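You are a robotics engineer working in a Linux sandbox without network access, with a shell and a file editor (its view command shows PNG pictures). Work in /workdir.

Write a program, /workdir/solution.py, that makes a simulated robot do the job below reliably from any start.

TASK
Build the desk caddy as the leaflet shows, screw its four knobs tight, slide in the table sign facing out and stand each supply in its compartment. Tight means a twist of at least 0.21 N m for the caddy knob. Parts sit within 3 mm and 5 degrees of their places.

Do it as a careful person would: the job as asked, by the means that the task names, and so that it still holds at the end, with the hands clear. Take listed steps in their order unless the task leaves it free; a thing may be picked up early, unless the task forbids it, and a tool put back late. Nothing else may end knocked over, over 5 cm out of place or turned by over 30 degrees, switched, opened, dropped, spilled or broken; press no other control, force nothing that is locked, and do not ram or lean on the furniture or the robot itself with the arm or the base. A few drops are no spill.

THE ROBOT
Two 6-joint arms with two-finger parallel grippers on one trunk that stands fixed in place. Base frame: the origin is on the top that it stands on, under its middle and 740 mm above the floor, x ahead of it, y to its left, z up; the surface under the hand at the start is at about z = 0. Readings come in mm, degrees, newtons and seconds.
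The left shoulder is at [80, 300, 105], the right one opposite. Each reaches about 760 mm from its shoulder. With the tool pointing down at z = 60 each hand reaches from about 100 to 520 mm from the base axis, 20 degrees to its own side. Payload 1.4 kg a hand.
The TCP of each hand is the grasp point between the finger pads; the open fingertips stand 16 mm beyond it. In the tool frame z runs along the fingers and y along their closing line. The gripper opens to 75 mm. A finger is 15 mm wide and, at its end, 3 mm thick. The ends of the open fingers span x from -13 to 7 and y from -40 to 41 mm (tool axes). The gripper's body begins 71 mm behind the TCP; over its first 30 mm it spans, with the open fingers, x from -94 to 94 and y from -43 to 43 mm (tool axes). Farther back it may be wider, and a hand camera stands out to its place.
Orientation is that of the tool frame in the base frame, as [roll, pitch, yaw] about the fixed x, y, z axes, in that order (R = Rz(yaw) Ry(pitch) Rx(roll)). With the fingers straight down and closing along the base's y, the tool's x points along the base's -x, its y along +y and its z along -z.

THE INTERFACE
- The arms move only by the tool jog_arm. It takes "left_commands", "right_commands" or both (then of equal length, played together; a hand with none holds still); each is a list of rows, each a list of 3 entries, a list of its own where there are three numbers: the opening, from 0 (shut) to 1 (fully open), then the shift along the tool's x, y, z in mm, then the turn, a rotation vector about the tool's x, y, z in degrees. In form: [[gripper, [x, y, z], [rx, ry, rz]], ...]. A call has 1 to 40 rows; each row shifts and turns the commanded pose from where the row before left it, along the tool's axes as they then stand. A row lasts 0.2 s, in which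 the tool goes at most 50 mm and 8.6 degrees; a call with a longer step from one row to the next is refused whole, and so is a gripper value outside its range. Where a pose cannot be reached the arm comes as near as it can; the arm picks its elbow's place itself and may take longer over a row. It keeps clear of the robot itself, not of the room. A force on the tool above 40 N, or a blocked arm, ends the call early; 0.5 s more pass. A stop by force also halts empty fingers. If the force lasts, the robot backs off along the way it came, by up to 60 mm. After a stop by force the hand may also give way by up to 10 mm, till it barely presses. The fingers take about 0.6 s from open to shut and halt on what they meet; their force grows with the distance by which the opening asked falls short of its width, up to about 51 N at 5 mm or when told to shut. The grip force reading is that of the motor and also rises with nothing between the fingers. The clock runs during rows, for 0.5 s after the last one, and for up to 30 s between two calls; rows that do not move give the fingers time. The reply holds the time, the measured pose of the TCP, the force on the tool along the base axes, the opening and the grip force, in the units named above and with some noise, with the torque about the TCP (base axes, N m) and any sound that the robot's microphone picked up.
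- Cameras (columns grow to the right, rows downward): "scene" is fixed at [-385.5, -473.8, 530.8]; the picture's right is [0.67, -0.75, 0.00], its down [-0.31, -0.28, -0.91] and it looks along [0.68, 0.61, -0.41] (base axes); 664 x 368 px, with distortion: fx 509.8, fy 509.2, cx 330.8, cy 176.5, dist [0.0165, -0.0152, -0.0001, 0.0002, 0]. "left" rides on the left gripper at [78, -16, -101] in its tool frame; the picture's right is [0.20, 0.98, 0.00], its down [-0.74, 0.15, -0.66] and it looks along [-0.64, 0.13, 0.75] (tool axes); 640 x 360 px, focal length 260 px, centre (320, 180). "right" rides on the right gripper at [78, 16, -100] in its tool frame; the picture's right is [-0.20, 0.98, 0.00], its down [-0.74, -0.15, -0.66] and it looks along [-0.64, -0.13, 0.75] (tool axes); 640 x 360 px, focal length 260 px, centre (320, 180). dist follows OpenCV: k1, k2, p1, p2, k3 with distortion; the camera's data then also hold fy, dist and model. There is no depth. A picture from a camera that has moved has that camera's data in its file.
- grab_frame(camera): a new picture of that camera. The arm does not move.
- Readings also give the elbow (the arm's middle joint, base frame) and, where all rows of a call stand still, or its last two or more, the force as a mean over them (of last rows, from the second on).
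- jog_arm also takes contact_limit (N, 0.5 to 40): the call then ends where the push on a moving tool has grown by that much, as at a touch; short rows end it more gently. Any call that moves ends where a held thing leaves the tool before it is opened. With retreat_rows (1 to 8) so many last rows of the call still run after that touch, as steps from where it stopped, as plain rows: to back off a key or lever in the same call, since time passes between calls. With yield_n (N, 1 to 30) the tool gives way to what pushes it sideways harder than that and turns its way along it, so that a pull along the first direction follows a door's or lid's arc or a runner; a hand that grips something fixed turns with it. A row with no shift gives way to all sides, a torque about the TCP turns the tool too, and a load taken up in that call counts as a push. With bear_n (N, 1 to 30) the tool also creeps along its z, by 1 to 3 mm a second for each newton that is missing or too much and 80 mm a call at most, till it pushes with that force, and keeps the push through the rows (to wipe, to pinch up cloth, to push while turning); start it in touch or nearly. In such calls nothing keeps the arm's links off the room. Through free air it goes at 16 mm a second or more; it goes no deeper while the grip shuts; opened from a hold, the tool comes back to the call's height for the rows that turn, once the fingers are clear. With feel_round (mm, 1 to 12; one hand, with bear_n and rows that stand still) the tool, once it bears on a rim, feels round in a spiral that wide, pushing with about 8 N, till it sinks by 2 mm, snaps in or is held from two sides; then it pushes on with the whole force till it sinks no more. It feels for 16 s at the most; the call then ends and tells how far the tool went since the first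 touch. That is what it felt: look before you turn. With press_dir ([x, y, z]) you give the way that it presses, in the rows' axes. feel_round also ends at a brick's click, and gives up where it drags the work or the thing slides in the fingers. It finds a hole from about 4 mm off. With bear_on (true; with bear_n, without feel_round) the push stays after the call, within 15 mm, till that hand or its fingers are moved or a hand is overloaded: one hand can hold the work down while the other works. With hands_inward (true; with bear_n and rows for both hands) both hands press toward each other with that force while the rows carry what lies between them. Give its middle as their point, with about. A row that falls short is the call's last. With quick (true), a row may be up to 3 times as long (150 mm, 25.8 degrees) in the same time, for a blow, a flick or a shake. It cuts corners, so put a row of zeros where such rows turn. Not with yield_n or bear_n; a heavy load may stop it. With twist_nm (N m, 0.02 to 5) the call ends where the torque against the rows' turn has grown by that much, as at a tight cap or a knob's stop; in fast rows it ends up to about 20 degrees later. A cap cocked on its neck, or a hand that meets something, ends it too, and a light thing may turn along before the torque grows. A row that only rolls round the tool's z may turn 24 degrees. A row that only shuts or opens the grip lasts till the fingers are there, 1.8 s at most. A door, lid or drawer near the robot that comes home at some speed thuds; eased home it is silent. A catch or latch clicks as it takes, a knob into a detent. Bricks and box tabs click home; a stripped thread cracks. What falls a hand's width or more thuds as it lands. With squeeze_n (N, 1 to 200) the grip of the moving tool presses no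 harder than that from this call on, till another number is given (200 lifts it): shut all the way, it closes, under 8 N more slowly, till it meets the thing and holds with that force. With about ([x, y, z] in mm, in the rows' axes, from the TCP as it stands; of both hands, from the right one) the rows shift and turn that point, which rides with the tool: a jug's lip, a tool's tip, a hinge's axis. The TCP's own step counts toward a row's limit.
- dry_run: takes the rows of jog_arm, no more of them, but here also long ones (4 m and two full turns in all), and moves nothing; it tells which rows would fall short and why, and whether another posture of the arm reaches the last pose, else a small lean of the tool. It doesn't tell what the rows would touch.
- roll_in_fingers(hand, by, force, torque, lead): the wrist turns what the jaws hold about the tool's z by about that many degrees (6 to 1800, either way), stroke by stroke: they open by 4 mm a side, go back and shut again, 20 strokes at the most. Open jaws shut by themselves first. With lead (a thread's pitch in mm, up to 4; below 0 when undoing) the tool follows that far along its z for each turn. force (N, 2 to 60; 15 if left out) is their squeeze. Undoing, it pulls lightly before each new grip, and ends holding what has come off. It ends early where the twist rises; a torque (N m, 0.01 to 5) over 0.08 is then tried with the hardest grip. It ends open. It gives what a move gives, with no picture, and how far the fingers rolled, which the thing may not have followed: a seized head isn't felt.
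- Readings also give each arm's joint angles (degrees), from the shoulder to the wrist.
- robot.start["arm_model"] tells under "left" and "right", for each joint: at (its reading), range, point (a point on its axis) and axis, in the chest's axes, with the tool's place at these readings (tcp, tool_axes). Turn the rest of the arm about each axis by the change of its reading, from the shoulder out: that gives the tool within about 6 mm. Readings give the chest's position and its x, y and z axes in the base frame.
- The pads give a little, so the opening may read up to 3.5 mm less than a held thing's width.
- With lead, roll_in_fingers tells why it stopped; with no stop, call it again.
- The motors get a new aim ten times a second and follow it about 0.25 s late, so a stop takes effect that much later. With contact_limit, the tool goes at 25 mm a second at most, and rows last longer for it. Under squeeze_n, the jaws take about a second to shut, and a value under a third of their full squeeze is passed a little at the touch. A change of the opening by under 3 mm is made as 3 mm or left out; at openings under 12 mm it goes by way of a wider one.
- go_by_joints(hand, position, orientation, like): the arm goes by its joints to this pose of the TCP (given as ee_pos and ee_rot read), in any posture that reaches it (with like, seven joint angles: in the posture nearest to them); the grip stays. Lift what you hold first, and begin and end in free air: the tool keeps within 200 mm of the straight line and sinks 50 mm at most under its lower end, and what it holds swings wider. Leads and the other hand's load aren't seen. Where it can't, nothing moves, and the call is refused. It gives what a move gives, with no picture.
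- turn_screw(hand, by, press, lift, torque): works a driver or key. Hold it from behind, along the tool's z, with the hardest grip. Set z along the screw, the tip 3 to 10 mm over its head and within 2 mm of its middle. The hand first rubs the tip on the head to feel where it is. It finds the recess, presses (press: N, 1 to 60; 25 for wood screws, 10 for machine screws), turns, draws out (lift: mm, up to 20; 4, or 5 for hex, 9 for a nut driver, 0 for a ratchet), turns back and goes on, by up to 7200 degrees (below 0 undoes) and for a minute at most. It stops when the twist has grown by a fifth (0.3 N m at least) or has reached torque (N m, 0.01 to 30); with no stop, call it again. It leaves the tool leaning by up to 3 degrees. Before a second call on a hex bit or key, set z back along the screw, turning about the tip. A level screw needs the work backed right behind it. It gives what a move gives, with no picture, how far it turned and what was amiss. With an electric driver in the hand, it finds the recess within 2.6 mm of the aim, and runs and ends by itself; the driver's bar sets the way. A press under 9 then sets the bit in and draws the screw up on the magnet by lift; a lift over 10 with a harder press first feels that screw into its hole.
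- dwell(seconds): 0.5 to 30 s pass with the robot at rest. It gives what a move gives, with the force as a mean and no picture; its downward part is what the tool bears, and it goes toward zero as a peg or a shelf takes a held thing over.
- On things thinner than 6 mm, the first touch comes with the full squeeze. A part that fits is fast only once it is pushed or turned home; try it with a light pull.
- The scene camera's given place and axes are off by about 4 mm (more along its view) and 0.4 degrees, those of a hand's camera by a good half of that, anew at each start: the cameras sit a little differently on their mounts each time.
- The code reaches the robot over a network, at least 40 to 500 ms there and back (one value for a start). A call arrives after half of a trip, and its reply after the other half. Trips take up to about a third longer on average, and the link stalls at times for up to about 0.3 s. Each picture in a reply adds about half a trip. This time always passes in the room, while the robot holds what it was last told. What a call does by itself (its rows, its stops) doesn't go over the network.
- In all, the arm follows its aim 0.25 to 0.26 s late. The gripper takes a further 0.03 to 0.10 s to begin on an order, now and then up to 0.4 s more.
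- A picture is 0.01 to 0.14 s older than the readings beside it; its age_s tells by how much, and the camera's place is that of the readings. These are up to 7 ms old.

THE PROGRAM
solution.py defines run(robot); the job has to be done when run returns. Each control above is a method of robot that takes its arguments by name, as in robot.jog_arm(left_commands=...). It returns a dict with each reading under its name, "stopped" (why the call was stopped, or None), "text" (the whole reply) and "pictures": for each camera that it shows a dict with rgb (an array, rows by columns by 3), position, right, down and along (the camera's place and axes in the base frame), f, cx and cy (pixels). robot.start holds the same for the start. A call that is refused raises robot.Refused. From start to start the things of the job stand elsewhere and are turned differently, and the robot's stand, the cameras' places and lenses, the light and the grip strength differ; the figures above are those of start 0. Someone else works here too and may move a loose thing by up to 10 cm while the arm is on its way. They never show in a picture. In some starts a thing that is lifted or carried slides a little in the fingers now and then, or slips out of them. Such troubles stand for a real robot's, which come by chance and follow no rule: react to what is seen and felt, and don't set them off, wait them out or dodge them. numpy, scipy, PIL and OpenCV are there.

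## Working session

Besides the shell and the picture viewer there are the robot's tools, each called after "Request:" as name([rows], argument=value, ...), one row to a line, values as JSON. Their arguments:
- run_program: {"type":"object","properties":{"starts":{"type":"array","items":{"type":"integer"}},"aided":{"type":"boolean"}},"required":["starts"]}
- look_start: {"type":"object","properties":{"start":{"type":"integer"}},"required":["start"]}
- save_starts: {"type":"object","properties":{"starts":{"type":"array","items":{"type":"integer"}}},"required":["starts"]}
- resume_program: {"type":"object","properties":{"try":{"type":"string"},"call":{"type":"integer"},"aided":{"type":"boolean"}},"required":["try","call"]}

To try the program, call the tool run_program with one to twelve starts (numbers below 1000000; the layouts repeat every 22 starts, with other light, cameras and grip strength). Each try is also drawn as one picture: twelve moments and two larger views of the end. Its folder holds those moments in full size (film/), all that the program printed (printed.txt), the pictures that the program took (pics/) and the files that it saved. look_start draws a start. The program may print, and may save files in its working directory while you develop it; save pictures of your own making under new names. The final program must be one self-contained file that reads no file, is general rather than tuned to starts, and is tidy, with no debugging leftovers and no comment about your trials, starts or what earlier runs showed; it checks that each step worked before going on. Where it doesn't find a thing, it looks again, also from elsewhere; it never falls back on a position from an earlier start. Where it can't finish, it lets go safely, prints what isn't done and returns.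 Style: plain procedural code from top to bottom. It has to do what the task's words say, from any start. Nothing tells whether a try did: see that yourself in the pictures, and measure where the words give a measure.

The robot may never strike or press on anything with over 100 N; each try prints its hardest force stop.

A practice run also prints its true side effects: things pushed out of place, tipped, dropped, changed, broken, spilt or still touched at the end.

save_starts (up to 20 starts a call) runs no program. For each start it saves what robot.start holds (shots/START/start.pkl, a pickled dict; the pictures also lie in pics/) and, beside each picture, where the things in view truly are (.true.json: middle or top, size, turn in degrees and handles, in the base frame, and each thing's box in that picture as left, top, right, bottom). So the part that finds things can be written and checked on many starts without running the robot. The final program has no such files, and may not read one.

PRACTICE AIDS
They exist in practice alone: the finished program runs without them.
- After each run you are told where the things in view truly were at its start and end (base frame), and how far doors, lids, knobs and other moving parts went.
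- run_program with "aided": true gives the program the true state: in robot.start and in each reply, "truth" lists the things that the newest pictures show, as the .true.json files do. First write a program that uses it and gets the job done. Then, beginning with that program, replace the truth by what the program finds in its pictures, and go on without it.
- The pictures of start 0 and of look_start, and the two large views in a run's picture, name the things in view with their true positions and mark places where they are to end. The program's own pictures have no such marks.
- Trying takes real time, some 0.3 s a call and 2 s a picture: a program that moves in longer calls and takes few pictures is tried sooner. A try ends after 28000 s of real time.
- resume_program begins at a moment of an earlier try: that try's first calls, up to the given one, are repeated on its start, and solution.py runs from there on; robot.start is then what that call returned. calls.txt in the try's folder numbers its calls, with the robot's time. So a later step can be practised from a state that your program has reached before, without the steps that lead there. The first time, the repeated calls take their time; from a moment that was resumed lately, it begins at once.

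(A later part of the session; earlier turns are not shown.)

```bash
cd /workdir && cat src/e_looking.py src/g_finding.py
```

```text
# ---------------------------------------------------------------- looking with the hand cameras

VIEW_SLOPES = np.array([1.23, 0.69], np.float32)
ON_TABLE = [30, 30, 2.5, 0.7, 0.7, 20]
IN_FINGERS = [1.5, 1, 0.7, 0.5, 1.0, 0.5]
SLIDES = np.array([pose([x, 0, z], spin(Y, turn)) for x in range(-8, 9, 2) for z in range(-8, 17, 2) for turn in range(-6, 7, 3)])


def look(job, hand):
    picture, width = job["robot"].grab_frame(camera=hand)["pictures"][hand], job["reading"][hand + "_gripper_width"]
    view = dict(rgb=picture["rgb"], like=colour_maps(picture["rgb"], job["tint"][hand]), focal=picture["f"],
                centre=np.array([picture["cx"], picture["cy"]]) - 0.5, hand=hand, joints=motor_joints(job, hand),
                fingers=finger_model(width), free=open_view(job, hand, width))
    place_camera(job, view)
    if job["held"][hand]:
        job["held"][hand]["pose"] = view["tool"] @ job["held"][hand]["grip"]
    return view


def place_camera(job, view):
    view["tool"] = true_pose(job, view["hand"], view["joints"])
    view["camera"] = view["tool"] @ job["mount"][view["hand"]]


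def scene(job, view, thing):
    """The thing, followed by all that may hide it in this view or lie behind it."""
    around = standing_things(job) + [t for t in [job["held"][view["hand"]]] if t]
    near = [t for t in around if t is not thing and np.linalg.norm((t["pose"] - thing["pose"])[:2, 3]) < 170]
    return [thing, dict(model=view["fingers"], pose=view["tool"])] + near


def measure_tint(job, views):
    """Learns how the table looks to a camera: it fills most of the ground near the robot."""
    places = table_places(20).reshape(-1, 3)
    places = places[(places[:, X] < NEAREST_LEAFLET) & (np.abs(places[:, Y]) < NEAREST_WALL)]
    found = np.hstack([log_colours(v["rgb"])[:, *nearest_pixels(v, places[sight_of(v["camera"], v["free"], places) > 0.1])]
                       for v in views])
    tint = job["tint"][views[0]["hand"]] = np.median(found[:, found[2] > np.median(found[2]) - 0.4], 1)
    for view in views:
        view["like"] = colour_maps(view["rgb"], tint)


def measure_mount(job, views):
    """Finds where the camera really sits on its hand from the outline of the open fingers."""
    hand, found = views[0]["hand"], []
    for view in views:
        place_camera(job, view)
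        fingers = dict(model=view["fingers"], pose=view["tool"])
        share = fit(view, [fingers], [2.5, 2.5, 2.5, 0.25, 0.25, 0.25], stages=[(match_by_colour, 16)] + ROUGH_TO_FINE)
        found.append((share, inv(fingers["pose"]) @ view["camera"]))
    job["mount"][hand] = max(found, key=lambda f: f[0])[1]


def open_view(job, hand, width):
    """A coarse picture of where the hand does not block its camera's view."""
    grid = np.stack(np.meshgrid(np.linspace(-1, 1, 80) * VIEW_SLOPES[0], np.linspace(-1, 1, 45) * VIEW_SLOPES[1], [1.0]), -1)
    mount, held = job["mount"][hand], job["held"][hand]
    bodies = [dict(model=finger_model(width), pose=np.eye(4))] + ([dict(held, pose=held["grip"])] if held else [])
    free = cast(bodies, mount[:3, 3], grid.reshape(-1, 3) @ mount[:3, :3].T)[1] < 0
    return cv2.erode(free.reshape(45, 80).astype(np.uint8), np.ones((3, 3)), borderValue=0)


def sight_of(cameras, free, points):
    """How well a camera at each of these poses sees each point: 0 if hidden, 1 if near and from above."""
    local = apply(inv(cameras), points).astype(np.float32)
    slopes = local[..., :2] / np.maximum(local[..., 2:], 1) / VIEW_SLOPES
    columns, rows = np.moveaxis(((np.clip(slopes, -1, 1) + 1) * [39.5, 22]).round().astype(int), -1, 0)
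    distance = np.linalg.norm(local, axis=-1)
    return free[rows, columns] * np.minimum(1, (300 / distance) ** 2) * ramp(cameras[..., 2, 3:] / distance, 0.15, 0.6)


def viewpoints(job, hand, points, count=1500):
    """Free postures that see some of these points, and how well each sees each of them."""
    q = job["random"].uniform([-140, -65, 15, 10, 50, -110], [140, 75, 150, 82, 130, 110], (30000, 6))
    tools = true_pose(job, hand, q)
    useful = (tools[:, 2, 2] < -0.55) & (tools[:, 2, 3] > job["floor"] + 25) & (tools[:, 2, 3] < 340)
    q, cameras = q[useful], tools[useful] @ job["mount"][hand]
    width = job["reading"][hand + "_gripper_width"]
    free = open_view(job, hand, width)
    promise = sight_of(cameras, free, points[::1 + len(points) // 40]).mean(1)
    chosen = np.argsort(-promise * job["random"].uniform(0.2, 1, len(q)))[:count]
    gaps, heights = clearance(job, hand, q[chosen], width, job["held"][hand])
    chosen = chosen[(promise[chosen] > 0) & (gaps > 30) & (heights > job["floor"] + 10)]
    return q[chosen], sight_of(cameras[chosen], free, points)


def effort(job, hand, postures):
    return np.abs(postures - job["aim"][hand]).sum(-1)


def look_over(job, hand, points, count, earlier=()):
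    """Takes pictures that together show these points best, beyond what the earlier ones show."""
    postures, sight = viewpoints(job, hand, points, 4000)
    known = sum((sight_of(v["camera"], v["free"], points) for v in earlier), np.zeros(len(points)))
    wanted, views = np.ones(len(postures)), []
    for _ in range(4 * count * (len(postures) > 0)):
        gain = wanted * (np.log(known + sight + 0.1) - np.log(known + 0.1)).sum(1)
        best = np.argmax(gain / (600 + effort(job, hand, postures)))
        wanted *= ramp(np.abs(postures - postures[best]).sum(1), 0, 90)
        if travel_if_free(job, hand, postures[best]):
            views.append(look(job, hand))
            known = known + sight[best]
        if len(views) == count:
            break
    return views


# ---------------------------------------------------------------- calibration

USUAL_ERRORS = np.array([0.7, 1, 1, 3, 3, 3, 15, 15, 15, 0.5, 0.5, 1.3, 1.3])
SIGHTING_NOISE = np.array([0.6, 0.6, 0.6, 0.2, 0.2, 0.2])


def solve_errors(job, sightings):
    """The errors of both arms, whose stands tilt alike, and the base's place, that explain all sightings of the base.

    In the posture that they start in, the fingertips are within some millimetres of their readings.
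    """
    base, start = job["caddy"], {hand: read_pose(job["robot"].start, hand) for hand in SIDE}

    def with_errors(x):
        return dict(error=dict(left=arm_error(np.r_[x[:11], x[22:24]]), right=arm_error(x[11:24])))

    def misfit(x):
        errors = with_errors(x)
        found = np.array([true_pose(errors, hand, q) @ seen for hand, q, seen, _ in sightings])
        noise = np.array([s[3] for s in sightings])[:, None] * SIGHTING_NOISE
        drift = np.array([(true_pose(errors, hand, joints_for(hand, T)) - T)[:3, 3] for hand, T in start.items()])
        return np.r_[(offset(upright(x[24], x[25], 0, x[26]), found) / noise).ravel(), drift.ravel() / 3,
                     x[:24] / np.r_[USUAL_ERRORS[:11], USUAL_ERRORS]]

    x = np.r_[np.zeros(24), base["pose"][:2, 3], yaw_of(base["pose"])]
    for loss in ("soft_l1", "cauchy"):
        x = least_squares(misfit, x, loss=loss, f_scale=2.5).x
    job.update(with_errors(x))
    base["pose"] = upright(x[24], x[25], 0, x[26])
    note("errors", x[:24], np.square(misfit(x)).sum())


def most_telling(job, hand, postures, done):
    """The posture whose picture adds most to what is known about the arm's errors."""
    def slopes(q):
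        def base_seen(x):
            return inv(true_pose(dict(error={hand: arm_error(x)}), hand, q)) @ job["caddy"]["pose"]
        return np.stack([offset(base_seen(0 * e), base_seen(e)) for e in np.diag(USUAL_ERRORS)], -1) / np.c_[1.5 * SIGHTING_NOISE]

    known = np.eye(len(USUAL_ERRORS)) + sum(s.T @ s for s in map(slopes, done))
    new = slopes(postures)
    gain = np.linalg.slogdet(known + np.swapaxes(new, 1, 2) @ new)[1]
    return postures[np.argmax(gain - 0.004 * effort(job, hand, postures))]


def sight_base(job, view, sightings, span):
    """Fits the base freely to this view and, if it is there, learns from it."""
    seen = dict(job["caddy"])
    bodies = [seen, dict(model=view["fingers"], pose=view["tool"])]
    for reach, step, turns, blur in ((span, 6, range(-12, 13, 4), 5), (9, 3, (-3, 0, 3), 3)):
        poses = shifted(seen["pose"], reach, step, turns)
        seen["pose"] = poses[outline_scores(view, bodies, poses, blur).argmax()]
    share = fit(view, bodies, [30, 30, 20, 5, 5, 10], stages=[(match_by_colour, 14)] * 2 + ROUGH_TO_FINE)
    note("sight base", view["hand"], share, colour_share(view, bodies), offset(job["caddy"]["pose"], seen["pose"]))
    if share < 0.5 or colour_share(view, bodies) < 0.5:
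        return False
    away = np.linalg.norm((view["camera"] - seen["pose"])[:3, 3])
    sightings.append((view["hand"], view["joints"], inv(view["tool"]) @ seen["pose"], max(1, (away / 280) ** 2)))
    solve_errors(job, sightings)
    return True


def calibrate(job, hand, sightings, views):
    """Looks at the base from several postures to learn how the real hand differs from its readings."""
    done, outline = [], np.array([(x, y, 10) for x in (-75, 0, 75) for y in (-75, 0, 75)])
    for attempt in range(14):
        if attempt in (0, 2):
            postures, sight = viewpoints(job, hand, apply(job["caddy"]["pose"], outline), 3000)
            whole = sight.min(1)
            postures = postures[whole > max(0.12, 0.5 * whole.max(initial=0))][:250]
        if len(done) == 8 or len(postures) == 0:
            break
        q = most_telling(job, hand, postures, done)
        postures = postures[(postures != q).any(1)]
        if travel_if_free(job, hand, q):
            views.append(look(job, hand))
            if sight_base(job, views[-1], sightings, 72 if len(done) < 3 else 24):
                done.append(views[-1]["joints"])
    return len(done) >= 4


# ---------------------------------------------------------------- finding one thing again

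def groove_signs(view, bodies):
    """For each quarter turn of a post, evidence that its grooves are on those sides, from its top and its faces."""
    eye, solid = view["camera"][:3, 3], dict(model=SOLID_POST, pose=bodies[0]["pose"])
    signs = np.zeros(4)
    for k, side in enumerate(solid["pose"] @ pose(R=spin(Z, 90.0 * np.arange(4)))):
        spots = [(8.5, 66)] * 2
        if apply(inv(side), eye)[X] - 12 > 0.6 * abs(apply(inv(side), eye)[Y]):
            spots += [(12, z) for z in (25, 35, 45, 55)]
        points = apply(side, np.array([(x, y, z) for x, z in spots for y in (0, -7.5, 7.5)]))
        pixels = project(view, points)
        seen = (inside(view, pixels) & (cast([solid] + bodies[1:], eye, points - eye)[0] > 0.99)).reshape(-1, 3).all(1)
        colours = np.log(sample(view["rgb"], pixels[None])[0] + 6).reshape(-1, 3, 3)
        contrast = np.linalg.norm(colours[:, :1] - colours[:, 1:], axis=2).min(1)
        signs[k] = (np.minimum(contrast, 0.5) - 0.17)[seen].sum()
    return signs + np.roll(signs, -1)


def face_signs(view, fits, around):
    """Evidence for each of two ways round of a plate: how well each fits, and the patches where they would look different."""
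    matches = np.array([seen["match"] for seen in fits])
    best = fits[matches.argmax()]
    ways = [dict(best, pose=best["pose"] @ upright(0, 0, 0, 180 * (seen is not best))) for seen in fits]
    outline = np.vstack([project(view, apply(way["pose"], way["model"]["points"])) for way in ways])
    (u0, v0), (u1, v1) = np.clip([outline.min(0), outline.max(0)], 0, np.array(view["rgb"].shape[1::-1]) - 1).astype(int)
    rows, columns = np.mgrid[v0:v1 + 1, u0:u1 + 1]
    directions, expected = rays(view, np.stack([columns, rows], -1).reshape(-1, 2)), []
    for way in ways:
        _, who, colour = cast([way] + around, view["camera"][:3, 3], directions)
        expected.append(np.where(who == 0, colour, OTHER).reshape(rows.shape))
    differ = ndimage.binary_opening(expected[0] != expected[1], np.ones((2, 2)))
    return 15 * matches + [(view["like"][mine, rows, columns] - 0.5)[differ & (mine != OTHER)].sum(dtype=float) / 30 for mine in expected]


def is_lying(thing):
    return thing["rest"][Z, Z] < 0.9


def has_heading(thing):
    return not is_round(thing) or is_lying(thing)


def shows_heading(view, thing):
    """Whether the view tells how the thing is turned; from a post's sides alone, that is mixed up with its distance."""
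    eye = apply(inv(thing["pose"]), view["camera"][:3, 3]) - thing["model"]["bounds"][1] * [0, 0, 1]
    return eye[Z] > 0.4 * np.hypot(eye[X], eye[Y]) if thing["model"] is POST and not is_lying(thing) else has_heading(thing)


def likely_starts(view, bodies, span):
    """Poses within span from which to fit the first body, the most promising first."""
    thing = bodies[0]
    start, turns = thing["pose"], range(-45, 45, 9) if thing["model"] is POST else range(-20, 21, 4)
    for reach, step, angles, blur in [(span, 8, range(-42, 43, 6), 6)] * (span > 40) + [(min(span, 28), 4, turns, 4)] * (span > 10):
        poses = shifted(start, reach, step, angles if shows_heading(view, thing) else [0])
        poses = poses[np.argsort(-outline_scores(view, [dict(thing, pose=start)] + bodies[1:], poses, blur))]
        start = poses[0]
    yield start
    if span > 10:
        yield thing["pose"]
        for _ in range(min(4, len(poses) // 30)):
            poses = poses[np.abs(offset(poses[0], poses)).max(1) > 7]
            yield poses[0]


def fit_on_table(view, thing, around, span, tries, turn=0):
    """A copy of the thing, turned about its own upright, at the pose within span that fits the view best."""
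    flip, fits = upright(0, 0, 0, turn), []
    thing = dict(thing, pose=thing["pose"] @ flip, rest=thing["rest"] @ flip)
    leeway = own_axes(thing["rest"], ON_TABLE) * [1, 1, 1, 1, 1, 1e-3 if is_round(thing) else 1 if shows_heading(view, thing) else 0.03]
    for start in likely_starts(view, [thing] + around, span):
        seen, poses = dict(thing, pose=start), shifted(start, 4, 1.5, (-3, 0, 3) if shows_heading(view, thing) else [0])
        seen["pose"] = poses[outline_scores(view, [seen] + around, poses, 2).argmax()]
        expected = raised(levelled(seen["pose"], seen["rest"]), np.clip((seen["pose"] - seen["rest"])[Z, 3], -5, 5))
        seen["share"] = fit(view, [seen] + around, leeway, expected, ROUGH_TO_FINE[1:])
        seen["match"] = seen["share"] * colour_match(view, [seen] + around, seen["share"])
        fits.append(seen)
        if seen["share"] > 0.75 and seen["match"] > 0.4 or len(fits) == tries:
            break
    return max(fits, key=lambda seen: seen["share"] + seen["match"])


def locate(job, view, thing, span=6, tries=1):
    """Fits a standing thing to this view within span of where it was; tells how well it matches, 0 if it is not there."""
    around = scene(job, view, thing)[1:] + [rack_of(thing)] * thing["rack"]
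    seen, count = fit_on_table(view, thing, around, span, tries), len(thing["signs"])
    if count > 1:
        if count == 2:
            signs = face_signs(view, [seen, fit_on_table(view, thing, around, span, tries, 180)], around)
        else:
            signs = groove_signs(view, [seen] + around)
        signs = np.maximum(signs - signs.max(), -3) * min(1.0, 200 / np.linalg.norm((view["camera"] - seen["pose"])[:3, 3])) ** 2
        note("signs", signs, thing["signs"])
        signs += thing["signs"] * is_near(thing["pose"], seen["pose"], 25)
        if signs.argmax():
            seen = fit_on_table(view, seen, around, 12, tries, 360 / count * signs.argmax())
        seen["signs"] = np.roll(signs, -signs.argmax())
    note("locate", thing["name"], seen["share"], seen["match"] / max(seen["share"], 0.01), offset(thing["pose"], seen["pose"]))
    if seen["share"] < 0.4 or seen["match"] < 0.3 * seen["share"]:
        return 0
    thing.update(seen)
    return seen["match"]


def own_axes(T, leeway):
    """A leeway along and about the outer axes, put into those of the pose T."""
    return (np.reshape(leeway, (2, 3)) @ np.abs(T[:3, :3])).ravel()


def fit_in_hand(view, thing, around, start, expected, rough):
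    """How well the held thing matches this view when it is fitted from this start, and its pose in the tool frame."""
    bodies, leeway = [dict(thing, pose=start)] + around, own_axes(thing["grip"], IN_FINGERS)
    fit(view, bodies, leeway * own_axes(thing["grip"], [1, 0.3, 1, 0.2, 1, 0.2]), expected, rough)
    share = fit(view, bodies, leeway, expected, ROUGH_TO_FINE[3:])
    colours = colour_match(view, bodies, share)
    return share * colours * (share > 0.4 and colours > 0.3), inv(view["tool"]) @ bodies[0]["pose"]


def locate_in_hand(job, view, thing):
    """Fits the held thing to this view, also as if it had slid or pivoted; tells whether it is in the fingers.

    Between flat pads it can only shift in their plane and turn about their closing line.
    The grip is the median of the last fits that agree.
    """
    around, flat = scene(job, view, thing)[1:], thing["flat grip"]
    fits = [fit_in_hand(view, thing, around, thing["pose"], view["tool"] @ flat, ROUGH_TO_FINE[2:3])]
    for pivoted in view["tool"] @ pose(R=spin(Y, np.array([0, -13, 13, -26, 26.0]))):
        slides = pivoted @ SLIDES @ flat
        slid = slides[outline_scores(view, [dict(thing, pose=pivoted @ flat)] + around, slides, 2).argmax()]
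        fits.append(fit_in_hand(view, thing, around, slid, slid, ROUGH_TO_FINE[1:3]))
    match, grip = fits[np.argmax([match for match, _ in fits] / np.array([1, 1.2, 1.22, 1.22, 1.25, 1.25]))]
    note("in hand", thing["name"], fits[0][0], match, offset(thing["grip"], grip), offset(thing["flat grip"], grip))
    if not match:
        return False
    if not is_near(thing["grip"], grip, 2):
        thing["flat grip"], thing["fits"] = flat_grip(inv(thing["flat grip"]), inv(grip)), []
    thing["fits"] = thing["fits"][-4:] + [offset(thing["flat grip"], grip)]
    thing["grip"] = nudge(thing["flat grip"], np.median(thing["fits"], 0))
    thing["pose"] = view["tool"] @ thing["grip"]
    return True


def flat_grip(grasp, found):
    """A thing's pose in the tool frame, by the grasp nearest to the found one that has the pads flat as in the given one."""
    return inv(nudge(grasp, offset(grasp, found) * [1, 0, 1, 0, 1, 0]))
def table_share(views, points):
    """For each point, how much of the sight of it goes through to the bare table."""
    sight, table = np.zeros((2, len(points)))
    for view in views:
        weight = clear_sight(view, points)
        weight = weight ** 2 * (weight > 0.04)
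        sight, table = sight + weight, table + weight * view["like"][TABLE][nearest_pixels(view, points)]
    return table / (sight + 1e-9)


def map_room(job, views):
    """Notes where the leaflets and the walls begin, and where the table is covered by something unknown."""
    for view in views:
        note_cover(job, view)
    places = table_places(10)
    x, y = places[:, 0, X], places[0, :, Y]
    bare = table_share(views, places.reshape(-1, 3)).reshape(len(x), len(y)) > 0.15
    covered = ~ndimage.binary_opening(bare, np.ones((3, 3))) & (x > NEAREST_LEAFLET)[:, None]
    far = np.where(ndimage.binary_opening(covered, np.ones((7, 9))), x[:, None], x[-1]).min(0) - 5
    job["far edge"], job["back wall"] = (y, ndimage.minimum_filter1d(far, 5)), np.percentile(far, 85)
    lanes = y[bare[x < NEAREST_LEAFLET].mean(0) > 0.25]
    job["side edges"] = (lanes.min(initial=-NEAREST_WALL), lanes.max(initial=NEAREST_WALL))
    job["clutter"] = KDTree(places[~bare][is_vacant(job, places[~bare], 25), :2])


def note_cover(job, view):
    """Notes for each pixel how far off the nearest known thing is that covers it."""
    view["cover"] = np.full(view["rgb"].shape[:2], 1e4, np.float32)
    middles = [(apply(inv(view["camera"]) @ t["pose"], t["model"]["points"].mean(0)), t) for t in standing_things(job)]
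    for middle, thing in sorted(middles, key=lambda m: -m[0][Z]):
        if middle[Z] > 80:
            outline = project(view, apply(thing["pose"], thing["model"]["points"])).astype(np.int32)
            cv2.fillConvexPoly(view["cover"], cv2.convexHull(outline), float(middle[Z]))


def clear_sight(view, points):
    """How well the view shows each point, where no known thing is in the way."""
    depth = apply(inv(view["camera"]), points)[..., Z]
    return sight_of(view["camera"], view["free"], points) * (depth < view["cover"][nearest_pixels(view, points)])


def agreement(views, poses, marks, colours):
    """For each pose, how well the views agree that these marks have one of these colours."""
    points = apply(poses, np.array(marks, float))
    sight, match = np.full(points.shape[:2], 0.1), np.zeros(points.shape[:2])
    for view in views:
        near = np.flatnonzero(sight_of(view["camera"], view["free"], points[:, 0]) > 0.06)
        weight = clear_sight(view, points[near].reshape(-1, 3)).reshape(-1, len(marks))
        image = np.max([widened(view, colour, 4) for colour in colours], 0)
        sight[near] += weight
        match[near] += weight * image[nearest_pixels(view, points[near])].T
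    return (match / sight).mean(1)


def grounded(job, places):
    """These places, on the table or on the base."""
    on_base = np.abs(apply(inv(job["caddy"]["pose"]), places)[:, :2]).max(1) < 70
    return np.c_[places[:, :2], FLOOR * on_base]


def is_vacant(job, places, margin=8):
    """Which of these places are not taken by anything known."""
    spots = grounded(job, places)[:, None] + [0, 0, 9]
    return np.min([gap_to_room(job, spots, 0)] + [gap_to_thing(t, spots, margin) for t in standing_things(job)], 0) > 0


def solitude(job, places):
    """Less than 1 for places within something large and unknown."""
    return 1 - 0.5 * ramp(job["clutter"].query_ball_point(places[:, :2], 60, return_length=True), 20, 50)


def likely_poses(job, views, thing):
    """Where the thing may be, the best first: its colours are there and not round about."""
    marks, colours, (reach, _, length) = thing["marks"], thing["colours"], thing["model"]["bounds"][1]
    rest = pose(apply(thing["rest"], marks[0]) * [-1, -1, 0]) @ thing["rest"]
    places = grounded(job, table_places(6).reshape(-1, 3))
    places = places[is_vacant(job, places) & (is_lying(thing) | (places[:, Z] == 0))]
    first = agreement(views, pose(places) @ rest, marks[np.abs(apply(rest, marks)[:, :2]).max(1) < 1], colours)
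    first -= agreement(views, pose(places), [(0, 0, 15 + (2 * reach if is_lying(thing) else length))], colours) / 2
    places = places[np.argsort(-first * solitude(job, places))[:max(1, min(700, (first > 0.2).sum()))]]
    poses = (pose(places[:, None], spin(Z, np.arange(0, 360.0, 10 if has_heading(thing) else 360))) @ rest).reshape(-1, 4, 4)
    about = np.array([*(spin(Z, np.arange(0, 360.0, 90)) @ [reach + 14, 0, 0.7 * length]), (0, 0, length + 14), (0, 0, -14)])
    scores = agreement(views, poses, marks, colours) - agreement(views, poses, about[apply(rest, about)[:, Z] > 0], colours)
    scores *= solitude(job, poses[:, :3, 3])
    if thing["rack"]:
        scores *= ramp(agreement(views, poses, RACK_MARKS, [BROWN]), -0.1, 0.5)
    found = []
    while len(found) < 5 + thing["count"] and scores.max() > 0.15:
        found.append(poses[scores.argmax()])
        note("likely", thing["name"], scores.max(), found[-1][:2, 3], yaw_of(found[-1]))
        scores[np.linalg.norm((poses - found[-1])[:, :2, 3], axis=1) < 35] = 0
    return found


def confirm(job, views, thing):
    """Fits the thing to the views that show its supposed place best; tells how well they bear it out."""
    corners, marks = apply(thing["pose"], np.array(thing["model"]["bounds"])), apply(thing["pose"], thing["marks"])
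    sights = np.array([sight_of(v["camera"], v["free"], corners).min() * (clear_sight(v, marks) > 0).mean() for v in views])
    found, matches = [], []
    for n in np.argsort(-sights)[:min(6, (sights > 0.06).sum())]:
        matches.append(locate(job, views[n], thing, 12))
        if matches[-1]:
            found.append([*thing["pose"][:3, 3], yaw_of(thing["pose"] @ inv(thing["rest"]))])
            shift = np.subtract(found, found[-1])
            shift = np.median(np.c_[shift[:, :3], wrap(shift[:, 3], 360 / len(thing["signs"]))], 0)
            thing["pose"] = levelled(pose(shift[:3]) @ turned(thing["pose"], shift[3]), thing["rest"])
    note("confirm", thing["name"], thing["pose"][:2, 3], np.array(matches))
    return sum(sorted(matches)[-3:]) / np.clip(len(matches), 1.3, 3)


def find(job, views, kind):
    """Looks in the views for the lost things of this kind."""
    for rest in kind["rests"]:
        lost, candidates = [t for t in lost_things(job) if t["name"] == kind["name"]], []
        for view in views if lost else []:
            note_cover(job, view)
        for guess in likely_poses(job, views, dict(lost[0], rest=rest)) if lost else []:
            seen = dict(lost[0], rest=pose([0, 0, guess[Z, 3]], rest[:3, :3]), pose=guess, signs=0 * lost[0]["signs"], state="loose")
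            candidates.append((confirm(job, views, seen), seen))
        for match, seen in sorted(candidates, key=lambda c: -c[0]):
            if lost and match > 0.45 and is_vacant(job, apply(seen["pose"], seen["marks"][:1]))[0]:
                lost.pop(0).update(seen)
                job["racks"] += [rack_of(seen)] * seen["rack"]
                note("found", seen["name"], match, seen["pose"][:3, 3], yaw_of(seen["pose"]), seen["signs"])


def lost_things(job):
    return [t for t in job["things"] if t["state"] == "lost"]


def find_caddy(job, views):
    """Looks in the views for the caddy near where it was."""
    seen = [dict(job["caddy"]) for _ in views]
    matches = [locate(job, view, caddy, 112) for view, caddy in zip(views, seen)]
    if max(matches, default=0) > 0.4:
        job["caddy"].update(seen[np.argmax(matches)], state="loose")


def look_round(job, places, count, earlier=()):
    """Takes up to count pictures of these places with each hand that is near them."""
    views = []
    for hand in job["hands"]:
        near = places[np.linalg.norm(places - arm_root(hand), axis=1) < 660]
        if len(near) > len(places) / 5:
            views += look_over(job, hand, near[::1 + len(near) // 400], count, [*earlier, *views])
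    return views


def survey(job):
    """Maps the table and finds the things on it, with closer looks at all that is not bare table."""
    views = get_bearings(job)
    map_room(job, views)
    for _ in range(3):
        views += look_round(job, np.pad(job["clutter"].data, ((0, 0), (0, 1))), 4, views)
        for kind in KINDS:
            find(job, views, kind)
        map_room(job, views)
        if not lost_things(job):
            break
    job["floor"] = OVER_CLUTTER


def search(job, thing):
    """Looks for a lost thing, first round where it was last seen and then farther off."""
    job["floor"], views, places = OVER_EVERYTHING, [], table_places(25).reshape(-1, 3)
    for hand in [hand for hand in job["hands"] if not job["held"][hand]]:
        job["opening"][hand] = 0
    for radius, count in ((150, 3), (300, 4), (2000, 8)):
        near = places[np.linalg.norm(places - thing.get("pose", job["caddy"]["pose"])[:3, 3], axis=1) < radius]
        views += look_round(job, near[gap_to_room(job, near[:, None], 0) > 0], count, views)
        if thing is job["caddy"]:
            find_caddy(job, views)
        else:
            find(job, views, thing)
        if thing["state"] != "lost":
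            job["floor"] = OVER_CLUTTER
            return
    raise RuntimeError(f"the {thing['name']} is nowhere to be seen")
```

```bash
cd /workdir && cat src/bb_kinds.py src/d_motion.py
```

```text
# ---------------------------------------------------------------- the parts and supplies

def grasp_at(point, yaw=0, tilt=0, back=0):
    """The tool's pose in a thing's frame, with the middle of the pads at this point or back from it."""
    return pose(point, spin(Z, yaw) @ spin(Y, -tilt) @ DOWN) @ pose([2, 0, -back])


def grasps_round(height, step, tilts=(-55, -45, -30, -15, 0, 15, 30, 45, 55, 62)):
    return [grasp_at([0, 0, height], yaw, tilt, 9 * (abs(tilt) > 40)) for yaw in range(0, 360, step) for tilt in tilts]


def leaning(grasps, degrees):
    """The grasps with the hand leaning out of the pads' plane, about the fingertips."""
    tips, across = pose((grasps @ [0, 0, 12, 1])[..., :3]), np.cross([0, 0, 1], grasps[..., :3, Y])
    return tips @ pose(R=Rotation.from_rotvec(across * np.expand_dims(degrees, -1), degrees=True).as_matrix()) @ inv(tips) @ grasps


def is_round(thing):
    return len(thing["model"]["low"]) == 0


def flattened(thing, grasps):
    """The grasps as they are once the thing has turned to lie flat between the pads."""
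    grasps = leaning(grasps, np.degrees(np.arcsin(grasps[..., Z, Y])))
    turn = 0.0 if is_round(thing) else wrap(np.degrees(np.arctan2(grasps[..., Y, Y], grasps[..., X, Y])), 90)
    return pose(R=spin(Z, -turn)) @ grasps


def askew(thing, grasps):
    """By how many degrees the thing has to turn between the closing pads."""
    return np.degrees(np.linalg.norm((grasps - flattened(thing, grasps))[..., :3, Y], axis=-1))


def grasps_across(height, xs=(0,), y=0, centred=False):
    """Grasps by the faces of a plate; a centred one has the fingers' broad part in the middle, not their pads."""
    return [upright(x, y, 0, yaw) @ grasp_at([(0.32 * tilt - 9.9) * centred, 0, height], 0, tilt)
            for x in xs for yaw in (0, 180) for tilt in ((10, 20, 30) if centred else (-15, 0, 10, 20, 30))]


def kind(name, model, marks, grasps, thickness, seats, entry, count=1, look_alike=1,
         rack=False, topples=False, handles=(), squeeze=200, steepest=35, swing=(), release=0, slack=1.8, margin=0):
    """What is known about one kind of thing.

    marks are points inside it, and look_alike counts the turns at which it looks much the same.
    It is found standing, in a rack or by itself, or, if it topples, also on its side.
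    seats are its places in the caddy; it begins to go in at entry above them and is let go within slack of release.
    There the hand may tilt by steepest and must be able to turn by swing.
    handles are grasps by which it can move the caddy once it is built in.
    A hand that passes it keeps off by margin more than usual.
    """
    rests = [pose([0, 0, RACK_FLOOR * rack])] + [pose([0, 0, thickness / 2], spin(Y, 90))] * topples
    return dict(name=name, model=model, marks=np.array(marks, float), colours=set(model["colours"]) - {OTHER},
                grasps=np.array(grasps), thickness=thickness, seats=np.array(seats), entry=entry, count=count,
                signs=np.zeros(look_alike), rack=rack, rests=rests, handles=np.array(handles),
                squeeze=squeeze, steepest=steepest, swing=swing, release=release, slack=slack, margin=margin,
                standoff=model["bounds"][1][Z] - grasps[0][Z, 3] + 42)


def rack_of(plate):
    """The part of a rack in which this plate stands."""
    reach = plate["model"]["bounds"][1][X] + 8
    return dict(model=make_model([(-reach, reach, -14, 14, -RACK_FLOOR, 13, BROWN)], step=20), pose=plate["pose"], margin=0)


def plate_marks(middle=44):
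    return [(0, 0, middle)] + [(x, 0, z) for x in (-40, -15, 15, 40) for z in (36, 52)]


def wall_kind(name, colour, turn, grasps):
    return kind(name + " wall", WALL[colour], plate_marks(), grasps, 8.8, [upright(0, 0, 0, turn) @ upright(0, -STUD, FLOOR)],
                62.6, look_alike=2, rack=True, handles=grasps_across(56, (-24, 24), centred=True) if colour != RED else ())


def supply_kind(name, model, colour, height, x, y):
    return kind(name, model, [(0, 0, z) for z in (55, 20, 32, 44, 98)],
                grasps_round(height, 15) + grasps_round(56, 180, (-62, -55, -45, 45, 55, 62)),
                2 * model["cylinders"][:, 2].max(), [upright(x, y, FLOOR, turn) for turn in range(0, 360, 15)], 62,
                topples=True, squeeze=15, slack=6, margin=5) | {"colours": {colour}}


RACK_FLOOR = 5.0
RACK_MARKS = [(x, y, 4) for x in (-22, 0, 22) for y in (-8, 8)]
POSTS = [kind("post", POST, [(0, 0, z) for z in (45, 30, 56)] + [(x, y, 50) for x in (-8, 8) for y in (-8, 8)],
              grasps_round(56, 90) + [grasp_at([0, 0, 59], yaw + turn, tilt, back) for yaw in range(0, 360, 90) for turn in (0, -12, 12)
                                      for tilt, back in ((-30, 13), (-35, 13), (-40, 13), (30, 4), (50, 4), (58, 4))],
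              24, [upright(x, y, POCKET_FLOOR, 90 * k) for k, (x, y) in enumerate(CORNERS)], 73.5,
              count=4, look_alike=4, topples=True, handles=grasps_round(56, 90, (-30, -15, 0, 15, 30, 45)))]
WALLS = [wall_kind("red", RED, 0, grasps_across(53.5, y=2.2, centred=True))] + [
    wall_kind(name, colour, turn, grasps_across(46, y=2.2)) for name, colour, turn in
    (("yellow", YELLOW, 90), ("green", GREEN, 180), ("blue", BLUE, 270))]
LOWERS = [kind("lower divider", LOWER, plate_marks(24), grasps_across(44), 4,
               [upright(0, 0, FLOOR, turn) for turn in (0, 180)], 62, rack=True)]
UPPERS = [kind("upper divider", UPPER, plate_marks(), grasps_across(50, (-25, 25), centred=True), 4,
               [upright(0, 0, FLOOR, turn) for turn in (90, 270)], 62, rack=True)]
KNOBS = [kind("knob", KNOB, [(0, 0, 8)] + [(x, y, 7) for x in (-6, 6) for y in (-6, 6)],
              [grasp_at([0, 0, height], yaw, tilt, 12) @ pose([-2, 0, 0]) for yaw in range(0, 360, 15)
               for tilt, height in ((0, 8), (20, 8), (40, 8), (-20, 9), (-30, 10), (-40, 11))], 27.6,
              [upright(x, y, RIM + 0.6, turn) for x, y in CORNERS for turn in range(0, 360, 15)], 7.4,
              count=4, steepest=5, swing=(-25, -50, -75, -100))]
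SIGNS = [kind("table sign", SIGN, [(x, 0, z) for x in (0, -17, 17) for z in (42, 28)],
              [grasp_at([0, 0, 34], yaw, tilt, 17) @ pose([-4, 0, 0]) for yaw in (0, 180) for tilt in (-15, 0, 15, 30)]
              + [leaning(upright(0, 0, 0, yaw) @ grasp_at([x, 0, 41], 0, tilt, 16), lean)
                 for yaw in (0, 180) for x in (0, -12, 12) for tilt in (-22, -28, -34, -40) for lean in range(-18, 19, 6)], 3,
              [upright(0, -58.45, 38)], 34.3, look_alike=2, rack=True, steepest=42, release=4)]
SUPPLIES = [supply_kind("glue bottle", BOTTLE, TEAL, 82, 25, 25),
            supply_kind("crayon tube", CRAYONS, ORANGE, 88, -25, -25),
            supply_kind("glue stick", STICK, PURPLE, 95, 25, -25),
            supply_kind("pencil tube", PENCILS, BLACK, 98, -25, 25)]
STEPS = [POSTS, WALLS, LOWERS, UPPERS, KNOBS, SIGNS] + [[supply] for supply in SUPPLIES]
KINDS = SUPPLIES + WALLS + UPPERS + LOWERS + SIGNS + POSTS + KNOBS


# ---------------------------------------------------------------- where the hands really are

def read_pose(reading, hand):
    return pose(reading[hand + "_ee_pos"], Rotation.from_euler("xyz", reading[hand + "_ee_rot"], degrees=True).as_matrix())


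def motor_joints(job, hand):
    return joints_for(hand, read_pose(job["reading"], hand))


def arm_error(x):
    """How a real arm differs from its readings: the pose of its stand, its joints' offsets and a bend at its hand."""
    return pose(x[6:9], spin(X, x[11]) @ spin(Y, x[12])), x[:6], pose(R=spin(X, x[9]) @ spin(Y, x[10]))


def true_pose(job, hand, q=None):
    """The fingers' real pose at these motor readings, or at the present ones."""
    stand, offsets, bend = job["error"][hand]
    return stand @ tool_at(hand, (motor_joints(job, hand) if q is None else q) + offsets) @ bend


def joints_to_reach(job, hand, T):
    """The motor readings at which the fingers really have the pose T."""
    stand, offsets, bend = job["error"][hand]
    return joints_for(hand, inv(stand) @ T @ inv(bend)) - offsets


def held_up(job, hand):
    """How far the hand is above its aim."""
    return (true_pose(job, hand) - true_pose(job, hand, job["aim"][hand]))[Z, 3]


def other(hand):
    return "left" if hand == "right" else "right"


# ---------------------------------------------------------------- keeping clear

FINGER_BALLS = np.array([(3, 1.5, 13, 3), (-5, 1.5, 7, 3), (4, 2.5, 2, 4), (-15, 2, 0, 4), (2, 3, -12, 6), (-12, 3, -12, 6),
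                         (-24, 2, -12, 6), (0, 6, -28, 9), (-18, 5, -28, 9), (-37, 4, -28, 8), (0, 10, -47, 13),
                         (-26, 8, -47, 12), (-52, 6, -50, 12), (2, 13, -60, 14), (-34, 11, -62, 14),
                         (-68, 11, -63, 12), (-85, 11, -68, 11)])
BODY_BALLS = np.array([(x, y, -90, 24) for x in (-70, -38, -4) for y in (-20, 20)] + [(-44, 0, -125, 45), (40, 0, -112, 16)])
LINK_RADII = np.array([20, 34, 40] + [44] * 9)
MAST_BALLS = np.array([(0, 0, 5, 52), (0, 0, 55, 38)] + [(-0.34 * (z - 60), 0, z, 28) for z in range(90, 620, 30)])
COLUMN_BALLS = np.array([(60, y, z, 38) for y in (-300, 300) for z in (15, 45, 75, 105)])
FINGER_ZONES = np.array([(-3, 0, 9, 8), (-10, -8, -20, 24)])
HAND_ZONES = np.array([(-48, 0, -92, 65), (-46, 0, -150, 48), (80, -19, -109, 18)])
FIXED_ZONES = np.array([(66, y, 36, 37) for y in (-375, -225, 225, 375)] + [(59, y, 72, 45) for y in (-300, 300)]
                       + [(-2, 0, 29, 53), (-7, 0, 50, 47)] + [(-0.34 * (z - 55), 0, z, 32) for z in range(90, 400, 35)])
SHOULDER_ZONES = np.array([(-13, 0, -12, 57)])
UPPER_ARM_ZONES = np.array([(9, 0, 35, 40), (0, 0, 89, 38), (-19, 0, 159, 52), (0, 0, 230, 36)])
PARKED = np.array([-15, -30, 85, 75, 90, 0.0])
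LEAFLET_SLOPE, LEAFLET_HEIGHT, WRIST_OFF_AXIS = 0.4, 290, 65
NEAREST_LEAFLET, NEAREST_WALL = 400, 570
OVER_EVERYTHING, OVER_CLUTTER, BLOCKED = 145, 65, 100


def on_both_fingers(balls, width):
    return np.vstack([balls * [1, side, 1, 1] + [0, side * width / 2, 0, 0] for side in (1, -1)])


def arm_balls(job, hand, q, width):
    """Centres and radii of balls that cover the hand, and of balls that cover the arm's links."""
    joints = arm_chain(hand, q)[0]
    local = np.vstack([on_both_fingers(FINGER_BALLS, width), BODY_BALLS, [*apply(job["mount"][hand], np.array([0, 0, -10])), 28]])
    links = joints[:1] + [a + (b - a) * k / count for a, b, count in zip(joints, joints[1:], (5, 5, 1)) for k in range(1, count + 1)]
    return (apply(true_pose(job, hand, q), local[:, :3]), local[:, 3]), (np.stack(links, -2), LINK_RADII)


def gap_to_thing(thing, centres, radii):
    model, local = thing["model"], apply(inv(thing["pose"]), centres)[..., None, :]
    beyond = np.maximum(model["low"] - local, local - model["high"])
    round_ones = model["cylinders"]
    beside = np.linalg.norm(local[..., :2] - round_ones[:, :2], axis=-1) - round_ones[:, 2]
    over = np.maximum(round_ones[:, 3] - local[..., Z], local[..., Z] - round_ones[:, 4])
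    gaps = [np.linalg.norm(np.maximum(d, 0), axis=-1) + np.minimum(d.max(-1), 0) for d in (beyond, np.stack([beside, over], -1))]
    return (np.concatenate(gaps, -1).min(-1) - radii).min(-1)


def gap_to_balls(centres, radii, other_centres, other_radii):
    distance = np.linalg.norm(centres[..., :, None, :] - other_centres[..., None, :, :], axis=-1)
    return (distance - radii[:, None] - other_radii).min((-1, -2))


def gap_to_zones(hand, q, width):
    """The gap by the robot's own rule, which keeps wide zones round its hand clear of those round its other parts."""
    own = np.vstack([on_both_fingers(FINGER_ZONES, width), HAND_ZONES * [1, SIDE[hand], 1, 1]])
    centres = apply(tool_at(hand, q), own[:, :3])
    elbow_room = 150.5 + 0.23 * q[..., 1] - q[..., 2]
    gaps = [3 * elbow_room, gap_to_balls(centres, own[:, 3], FIXED_ZONES[:, :3], FIXED_ZONES[:, 3])]
    for arm, angles in ((hand, q), (other(hand), PARKED)):
        shoulder = pose(arm_root(arm), spin(Z, -SIDE[arm] * angles[..., 0])) @ pose([SHOULDER_OUT, 0, 0])
        for frame, zones in ((shoulder, SHOULDER_ZONES), (shoulder @ pose(R=spin(Y, angles[..., 1])), UPPER_ARM_ZONES)):
            gaps.append(gap_to_balls(centres, own[:, 3], apply(frame, zones[:, :3]), zones[:, 3]))
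    return np.min(gaps, 0)


def gap_to_room(job, centres, radii):
    """Clearance from the leaflets that lean at the far side of the table and from the walls."""
    x, y, z = np.moveaxis(centres, -1, 0)
    front, (right, left) = np.interp(y, *job["far edge"]), job["side edges"]
    leaflet = np.maximum((front + LEAFLET_SLOPE * z - x) / np.hypot(1, LEAFLET_SLOPE), z - LEAFLET_HEIGHT)
    return (np.minimum.reduce([leaflet, job["back wall"] - x, left - y, y - right]) - radii).min(-1)


def gap_to_fixtures(job, centres, radii):
    """Clearance from the room and from the camera's mast."""
    return np.minimum(gap_to_room(job, centres, radii), gap_to_balls(centres, radii, MAST_BALLS[:, :3], MAST_BALLS[:, 3]))


def gap_to_things(job, centres, radii, ignore=None):
    """For each row of balls, the least gap to what stands on the table."""
    gap = np.full(len(centres), 999.0)
    for thing in standing_things(job) + job["racks"]:
        near = np.linalg.norm(centres - thing["pose"][:3, 3], axis=-1) - radii < 190
        rows, columns = near.any(1), near.any(0)
        if rows.any() and thing is not ignore:
            gap[rows] = np.minimum(gap[rows], gap_to_thing(thing, centres[rows][:, columns], radii[columns] + thing["margin"]))
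    return gap


def clearance(job, hand, q, width, load=None, ignore=None):
    """For each row of q, the least gap from the arm and its load to anything else, and their least height."""
    (centres, radii), (links, link_radii) = arm_balls(job, hand, q, width)
    if load:
        carried = apply(true_pose(job, hand, q) @ load["grip"], load["model"]["points"][::3])
        centres, radii = np.concatenate([centres, carried], -2), np.r_[radii, np.zeros(carried.shape[-2])]
    lowest = (centres[..., Z] - radii).min(-1)
    gaps = [gap_to_balls(centres, radii, COLUMN_BALLS[:, :3], COLUMN_BALLS[:, 3]),
            gap_to_balls(centres, radii, links[..., :5, :], 22), gap_to_zones(hand, q, width) + min(2 * job["troubles"] - 2, 6),
            ((links[..., -1, :] - arm_root(hand)) * spin(Z, -SIDE[hand] * q[..., 0])[..., X]).sum(-1) - WRIST_OFF_AXIS]
    centres, radii = np.concatenate([centres, links], -2), np.r_[radii, link_radii]
    gaps += [gap_to_fixtures(job, centres, radii), gap_to_things(job, centres, radii, ignore)]
    for their_centres, their_radii in arm_balls(job, other(hand), PARKED, 75):
        gaps.append(gap_to_balls(centres, radii, their_centres[::2], their_radii[::2] + 20 * (their_centres[::2, Z] > 200)))
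    return np.nan_to_num([np.min(gaps, 0), lowest], nan=-999)


def standing_things(job):
    """What stands on the table by itself; parts that are built in belong to the caddy's shape."""
    return [t for t in job["things"] if t["state"] == "loose"]


# ---------------------------------------------------------------- moving

FRICTION = np.array([0.2, 0.42, 0.47, 0.38, 0.35, 0.3])


def friction_at(q):
    """By how many degrees each joint trails its motor; at the shoulder that grows with the reach."""
    return FRICTION + [0, max(0.55 * np.sin(np.radians(q[1])), -0.25), 0, 0, 0, 0]


def rows_through(job, hand, postures):
    poses, opening = tool_at(hand, postures), float(np.clip(job["opening"][hand] / 75, 0, 1))
    return [[opening, step[:3].tolist(), step[3:].tolist()] for step in map(offset, poses[:-1], poses[1:])]


def motor_path(job, hand, path, haste=1):
    """What the motors are told so that the joints follow this path: each is kept ahead by its friction."""
    aim, lead = job["aim"][hand], job["lead"][hand]
    sent = [aim + lead]
    for q in path:
        aim, lead = q, np.clip(lead + 10 * (q - aim), -friction_at(q), friction_at(q))
        sent.extend(joint_path(hand, sent[-1], aim + lead, 49 * haste, 8.4 * haste))
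    return sent, aim, lead


def drive(job, hand, path, rest=1, **options):
    """Leads the arm through these joint angles and lets it come to rest.

    Returns whether a twist that was asked for ended the move; any other stop is a mishap.
    """
    sent, aim, lead = motor_path(job, hand, path, 3 if "quick" in options else 1)
    rows = rows_through(job, hand, sent + sent[-1:] * rest)
    for first in range(0, len(rows), 40):
        job["reading"] = job["robot"].jog_arm(**{hand + "_commands": rows[first:first + 40]}, **options)
        stop = job["reading"]["stopped"] or "out of reach" in job["reading"]["text"] and "a pose is out of reach"
        if stop:
            job["aim"][hand], job["lead"][hand], job["aim known"][hand] = motor_joints(job, hand), np.zeros(6), False
            if "twist_nm" in options and ("twist" in stop or "torque" in stop):
                return True
            raise RuntimeError(stop.split(";")[0])
    job["aim"][hand], job["lead"][hand] = aim, lead
    return False


def renew_aim(job, hand):
    """Tells the motors outright where to be: at the start and after a stop their aim is known only roughly."""
    q = np.clip(job["aim"][hand], LOWEST, HIGHEST)
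    T = tool_at(hand, q)
    job["reading"] = job["robot"].go_by_joints(hand=hand, position=T[:3, 3].tolist(), like=np.insert(q, 2, 0).tolist(),
                                               orientation=Rotation.from_matrix(T[:3, :3]).as_euler("xyz", degrees=True).tolist())
    job["aim"][hand], job["lead"][hand], job["aim known"][hand] = q, np.zeros(6), True


def would_follow(job, hand, path):
    """Asks the robot whether the arm would follow this path, without meeting the robot itself."""
    sent = np.array(motor_path(job, hand, path)[0])
    postures = sent[np.linspace(0, len(sent) - 1, min(len(sent), 41)).round().astype(int)]
    return "fall short" not in job["robot"].dry_run(**{hand + "_commands": rows_through(job, hand, postures)})["text"]


def joint_path(hand, start, end, mm=42, degrees=7.5):
    """Joint angles from start to end, in even steps no longer than given."""
    fine = tool_at(hand, np.linspace(start, end, 13))
    steps = offset(fine[:-1], fine[1:]) * 12
    count = max(np.linalg.norm(steps[:, :3], axis=1).max() / mm, np.linalg.norm(steps[:, 3:], axis=1).max() / degrees)
    return np.linspace(start, end, int(count) + 2)[1:]


def straight_path(job, hand, start, end, mm=30, degrees=6):
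    """Motor angles that lead the fingers straight from one real pose to another."""
    step = offset(start, end)
    count = int(max(np.linalg.norm(step[:3]) / mm, np.linalg.norm(step[3:]) / degrees)) + 1
    return joints_to_reach(job, hand, between(start, end, count))


def move_straight(job, hand, goal, mm=30, degrees=6, **options):
    path = straight_path(job, hand, true_pose(job, hand, job["aim"][hand]), goal, mm, degrees)
    if joint_room(path).min() < -7:
        raise RuntimeError("a pose is out of reach")
    drive(job, hand, np.clip(path, LOWEST + 0.5, HIGHEST - 0.5), **options)


def lifted(hand, q, height, inward):
    """A posture with the wrist higher and nearer to the arm's root; the hand tilts outward as far as it has to."""
    T = tool_at(hand, q)
    wrist = apply(T, WRIST_IN_TOOL)
    out = (wrist - arm_root(hand)) * [1, 1, 0]
    reach = np.linalg.norm(out)
    goal = wrist + [0, 0, height] - out / reach * min(inward, reach - 170)
    for tilt in range(0, 70, 5):
        R = Rotation.from_rotvec(np.cross(out / reach, [0, 0, 1]) * tilt, degrees=True).as_matrix() @ T[:3, :3]
        higher = joints_for(hand, pose(goal - R @ WRIST_IN_TOOL, R))
        if joint_room(higher) > min(3.0, joint_room(q)):
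            return higher
    return q


def path_through(hand, stops, *steps):
    return np.vstack([joint_path(hand, a, b, *steps) for a, b in zip(stops, stops[1:])])


def risk_of(job, hand, stops):
    """How much room the way through these postures lacks: 0 if it is wide and high, under 1 if it is wide.

    From BLOCKED on it may not be taken. Near its ends no more room is asked for than the ends have.
    """
    fine = np.vstack([stops[0], path_through(hand, stops, 15, 5)])
    places, width = tool_at(hand, fine)[:, :3, 3], max(job["opening"][hand], job["reading"][hand + "_gripper_width"])
    from_ends = np.linalg.norm(places[:, None] - places[[0, -1]], axis=2)
    gaps, heights = clearance(job, hand, fine, width, job["held"][hand])

    def lack(room, wanted, less, growth):
        return np.maximum(np.minimum(wanted, (room[[0, -1]] - less + growth * from_ends).min(1)) - room, 0)

    missing, narrow = lack(gaps, 6, 2, 0.1) + lack(heights, job["floor"], 4, 0.4), lack(gaps, 22, 2, 0.1)
    return (missing.any() * BLOCKED + 4 * (missing.max() + missing.mean()) + narrow.any() + narrow.max() + narrow.mean()
            + lack(heights, OVER_EVERYTHING, 4, 0.4).any() / 2)


def eased_way(job, hand, stops):
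    """The risk and the stops of a way with more room, found by shifting those between its ends by chance."""
    stops = np.array([stops[0]] + [(a * (2 - k) + b * k) / 2 for a, b in zip(stops, stops[1:]) for k in (1, 2)])
    risk = risk_of(job, hand, stops)
    for spread in [4, 9, 20] * 45:
        first, last = np.sort(job["random"].integers(1, len(stops) - 1, 2))
        other_stops, shift = stops.copy(), job["random"].normal(0, spread, 6) * (job["random"].random(6) < 0.5)
        other_stops[first:last + 1] = np.clip(stops[first:last + 1] + shift, LOWEST + 3, HIGHEST - 3)
        other_risk = risk_of(job, hand, other_stops)
        if other_risk < risk:
            risk, stops = other_risk, other_stops
        if risk < 1:
            break
    return risk, stops


def free_ways(job, hand, start, end):
    """Stops for ways between two postures that keep clear of everything, those with the most room first."""
    ways = []
    for height, inward in ((0, 0), (40, 0), (80, 0), (130, 0), (80, 100), (180, 60), (130, 200), (40, -70), (130, -70), (220, 300)):
        stops = [start, lifted(hand, start, height, inward), lifted(hand, end, height, inward), end] if height else [start, end]
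        ways.append((risk_of(job, hand, stops), stops))
        if ways[-1][0] == 0:
            yield stops
    ways.sort(key=lambda way: way[0])
    yield from [stops for risk, stops in ways if 0 < risk < 1]
    for risk, stops in (eased_way(job, hand, stops) for risk, stops in [way for way in ways if way[0] >= 1][:3]):
        note("eased way", risk)
        if risk < BLOCKED:
            yield stops


def travel_if_free(job, hand, q):
    """Takes the arm through free air to this posture, with the other one parked; tells whether there was a way."""
    if not job["aim known"][hand]:
        renew_aim(job, hand)
    for stops in free_ways(job, hand, job["aim"][hand], q):
        path = path_through(hand, stops)
        if job["at work"] == other(hand):
            park(job, other(hand))
        if would_follow(job, hand, path):
            job["at work"] = hand
            drive(job, hand, path)
            return True
    return False


def travel(job, hand, q):
    if not travel_if_free(job, hand, q):
        job["failed at"][hand].append(q)
        raise RuntimeError("there is no free way")


def set_opening(job, hand, width, **options):
    job["opening"][hand] = width
    drive(job, hand, [], **options)


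def park(job, hand):
    travel(job, hand, PARKED)
    job["at work"] = None


def usual_lag(lags):
    return np.mean([lag for lag, _ in lags[-4:]], 0)


def approach(job, hand, goal, lags, back):
    """Backs off and comes to the goal with every joint under way in the direction that it will keep.

    The joints then end with much the same lag behind the aim each time; lags collects it.
    """
    q = joints_to_reach(job, hand, goal)
    run_up = joints_to_reach(job, hand, pose(back) @ goal) - q
    sense = lags[0][1] if lags else np.where(run_up < 0, -1, 1)
    q = q + (usual_lag(lags) if lags else 0)
    away = q + sense * np.maximum(np.abs(run_up), 0.7)
    if not min(joint_room(q), joint_room(away)) > -1:
        raise RuntimeError("a pose is out of reach")
    drive(job, hand, np.vstack([joint_path(hand, job["aim"][hand], away, 25, 5), [away], joint_path(hand, away, q, 3, 0.8)]))
    lags.append((job["aim"][hand] - motor_joints(job, hand), sense))
    note("lag", lags[-1][0] * -sense, (true_pose(job, hand, q) - true_pose(job, hand))[:3, 3])
    if np.linalg.norm((true_pose(job, hand, q) - true_pose(job, hand))[:3, 3]) > 14:
        raise RuntimeError("something is in the hand's way")


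def settle(job, hand, goal, allowed):
    """Corrects the aim a little till the fingers are this near to the goal; tells whether they came near."""
    for _ in range(5):
        miss = np.abs(offset(goal, true_pose(job, hand)))
        note("settle", offset(goal, true_pose(job, hand)))
        if (miss < allowed).all() or held_up(job, hand) > 7 or not is_near(goal, true_pose(job, hand, job["aim"][hand]), 14):
            break
        move = joints_to_reach(job, hand, goal) - motor_joints(job, hand)
        drive(job, hand, joint_path(hand, job["aim"][hand], job["aim"][hand] + move * (np.abs(move) > 0.08), 4, 3))
    return (np.abs(offset(goal, true_pose(job, hand))) < 2 * np.array(allowed)).all()


def carry_on(job, hand, shift, mm=8, **options):
    """Moves the aim straight on by this shift in the room's axes."""
    start = true_pose(job, hand, job["aim"][hand])
    move_straight(job, hand, pose(shift) @ start, mm, **options)
```

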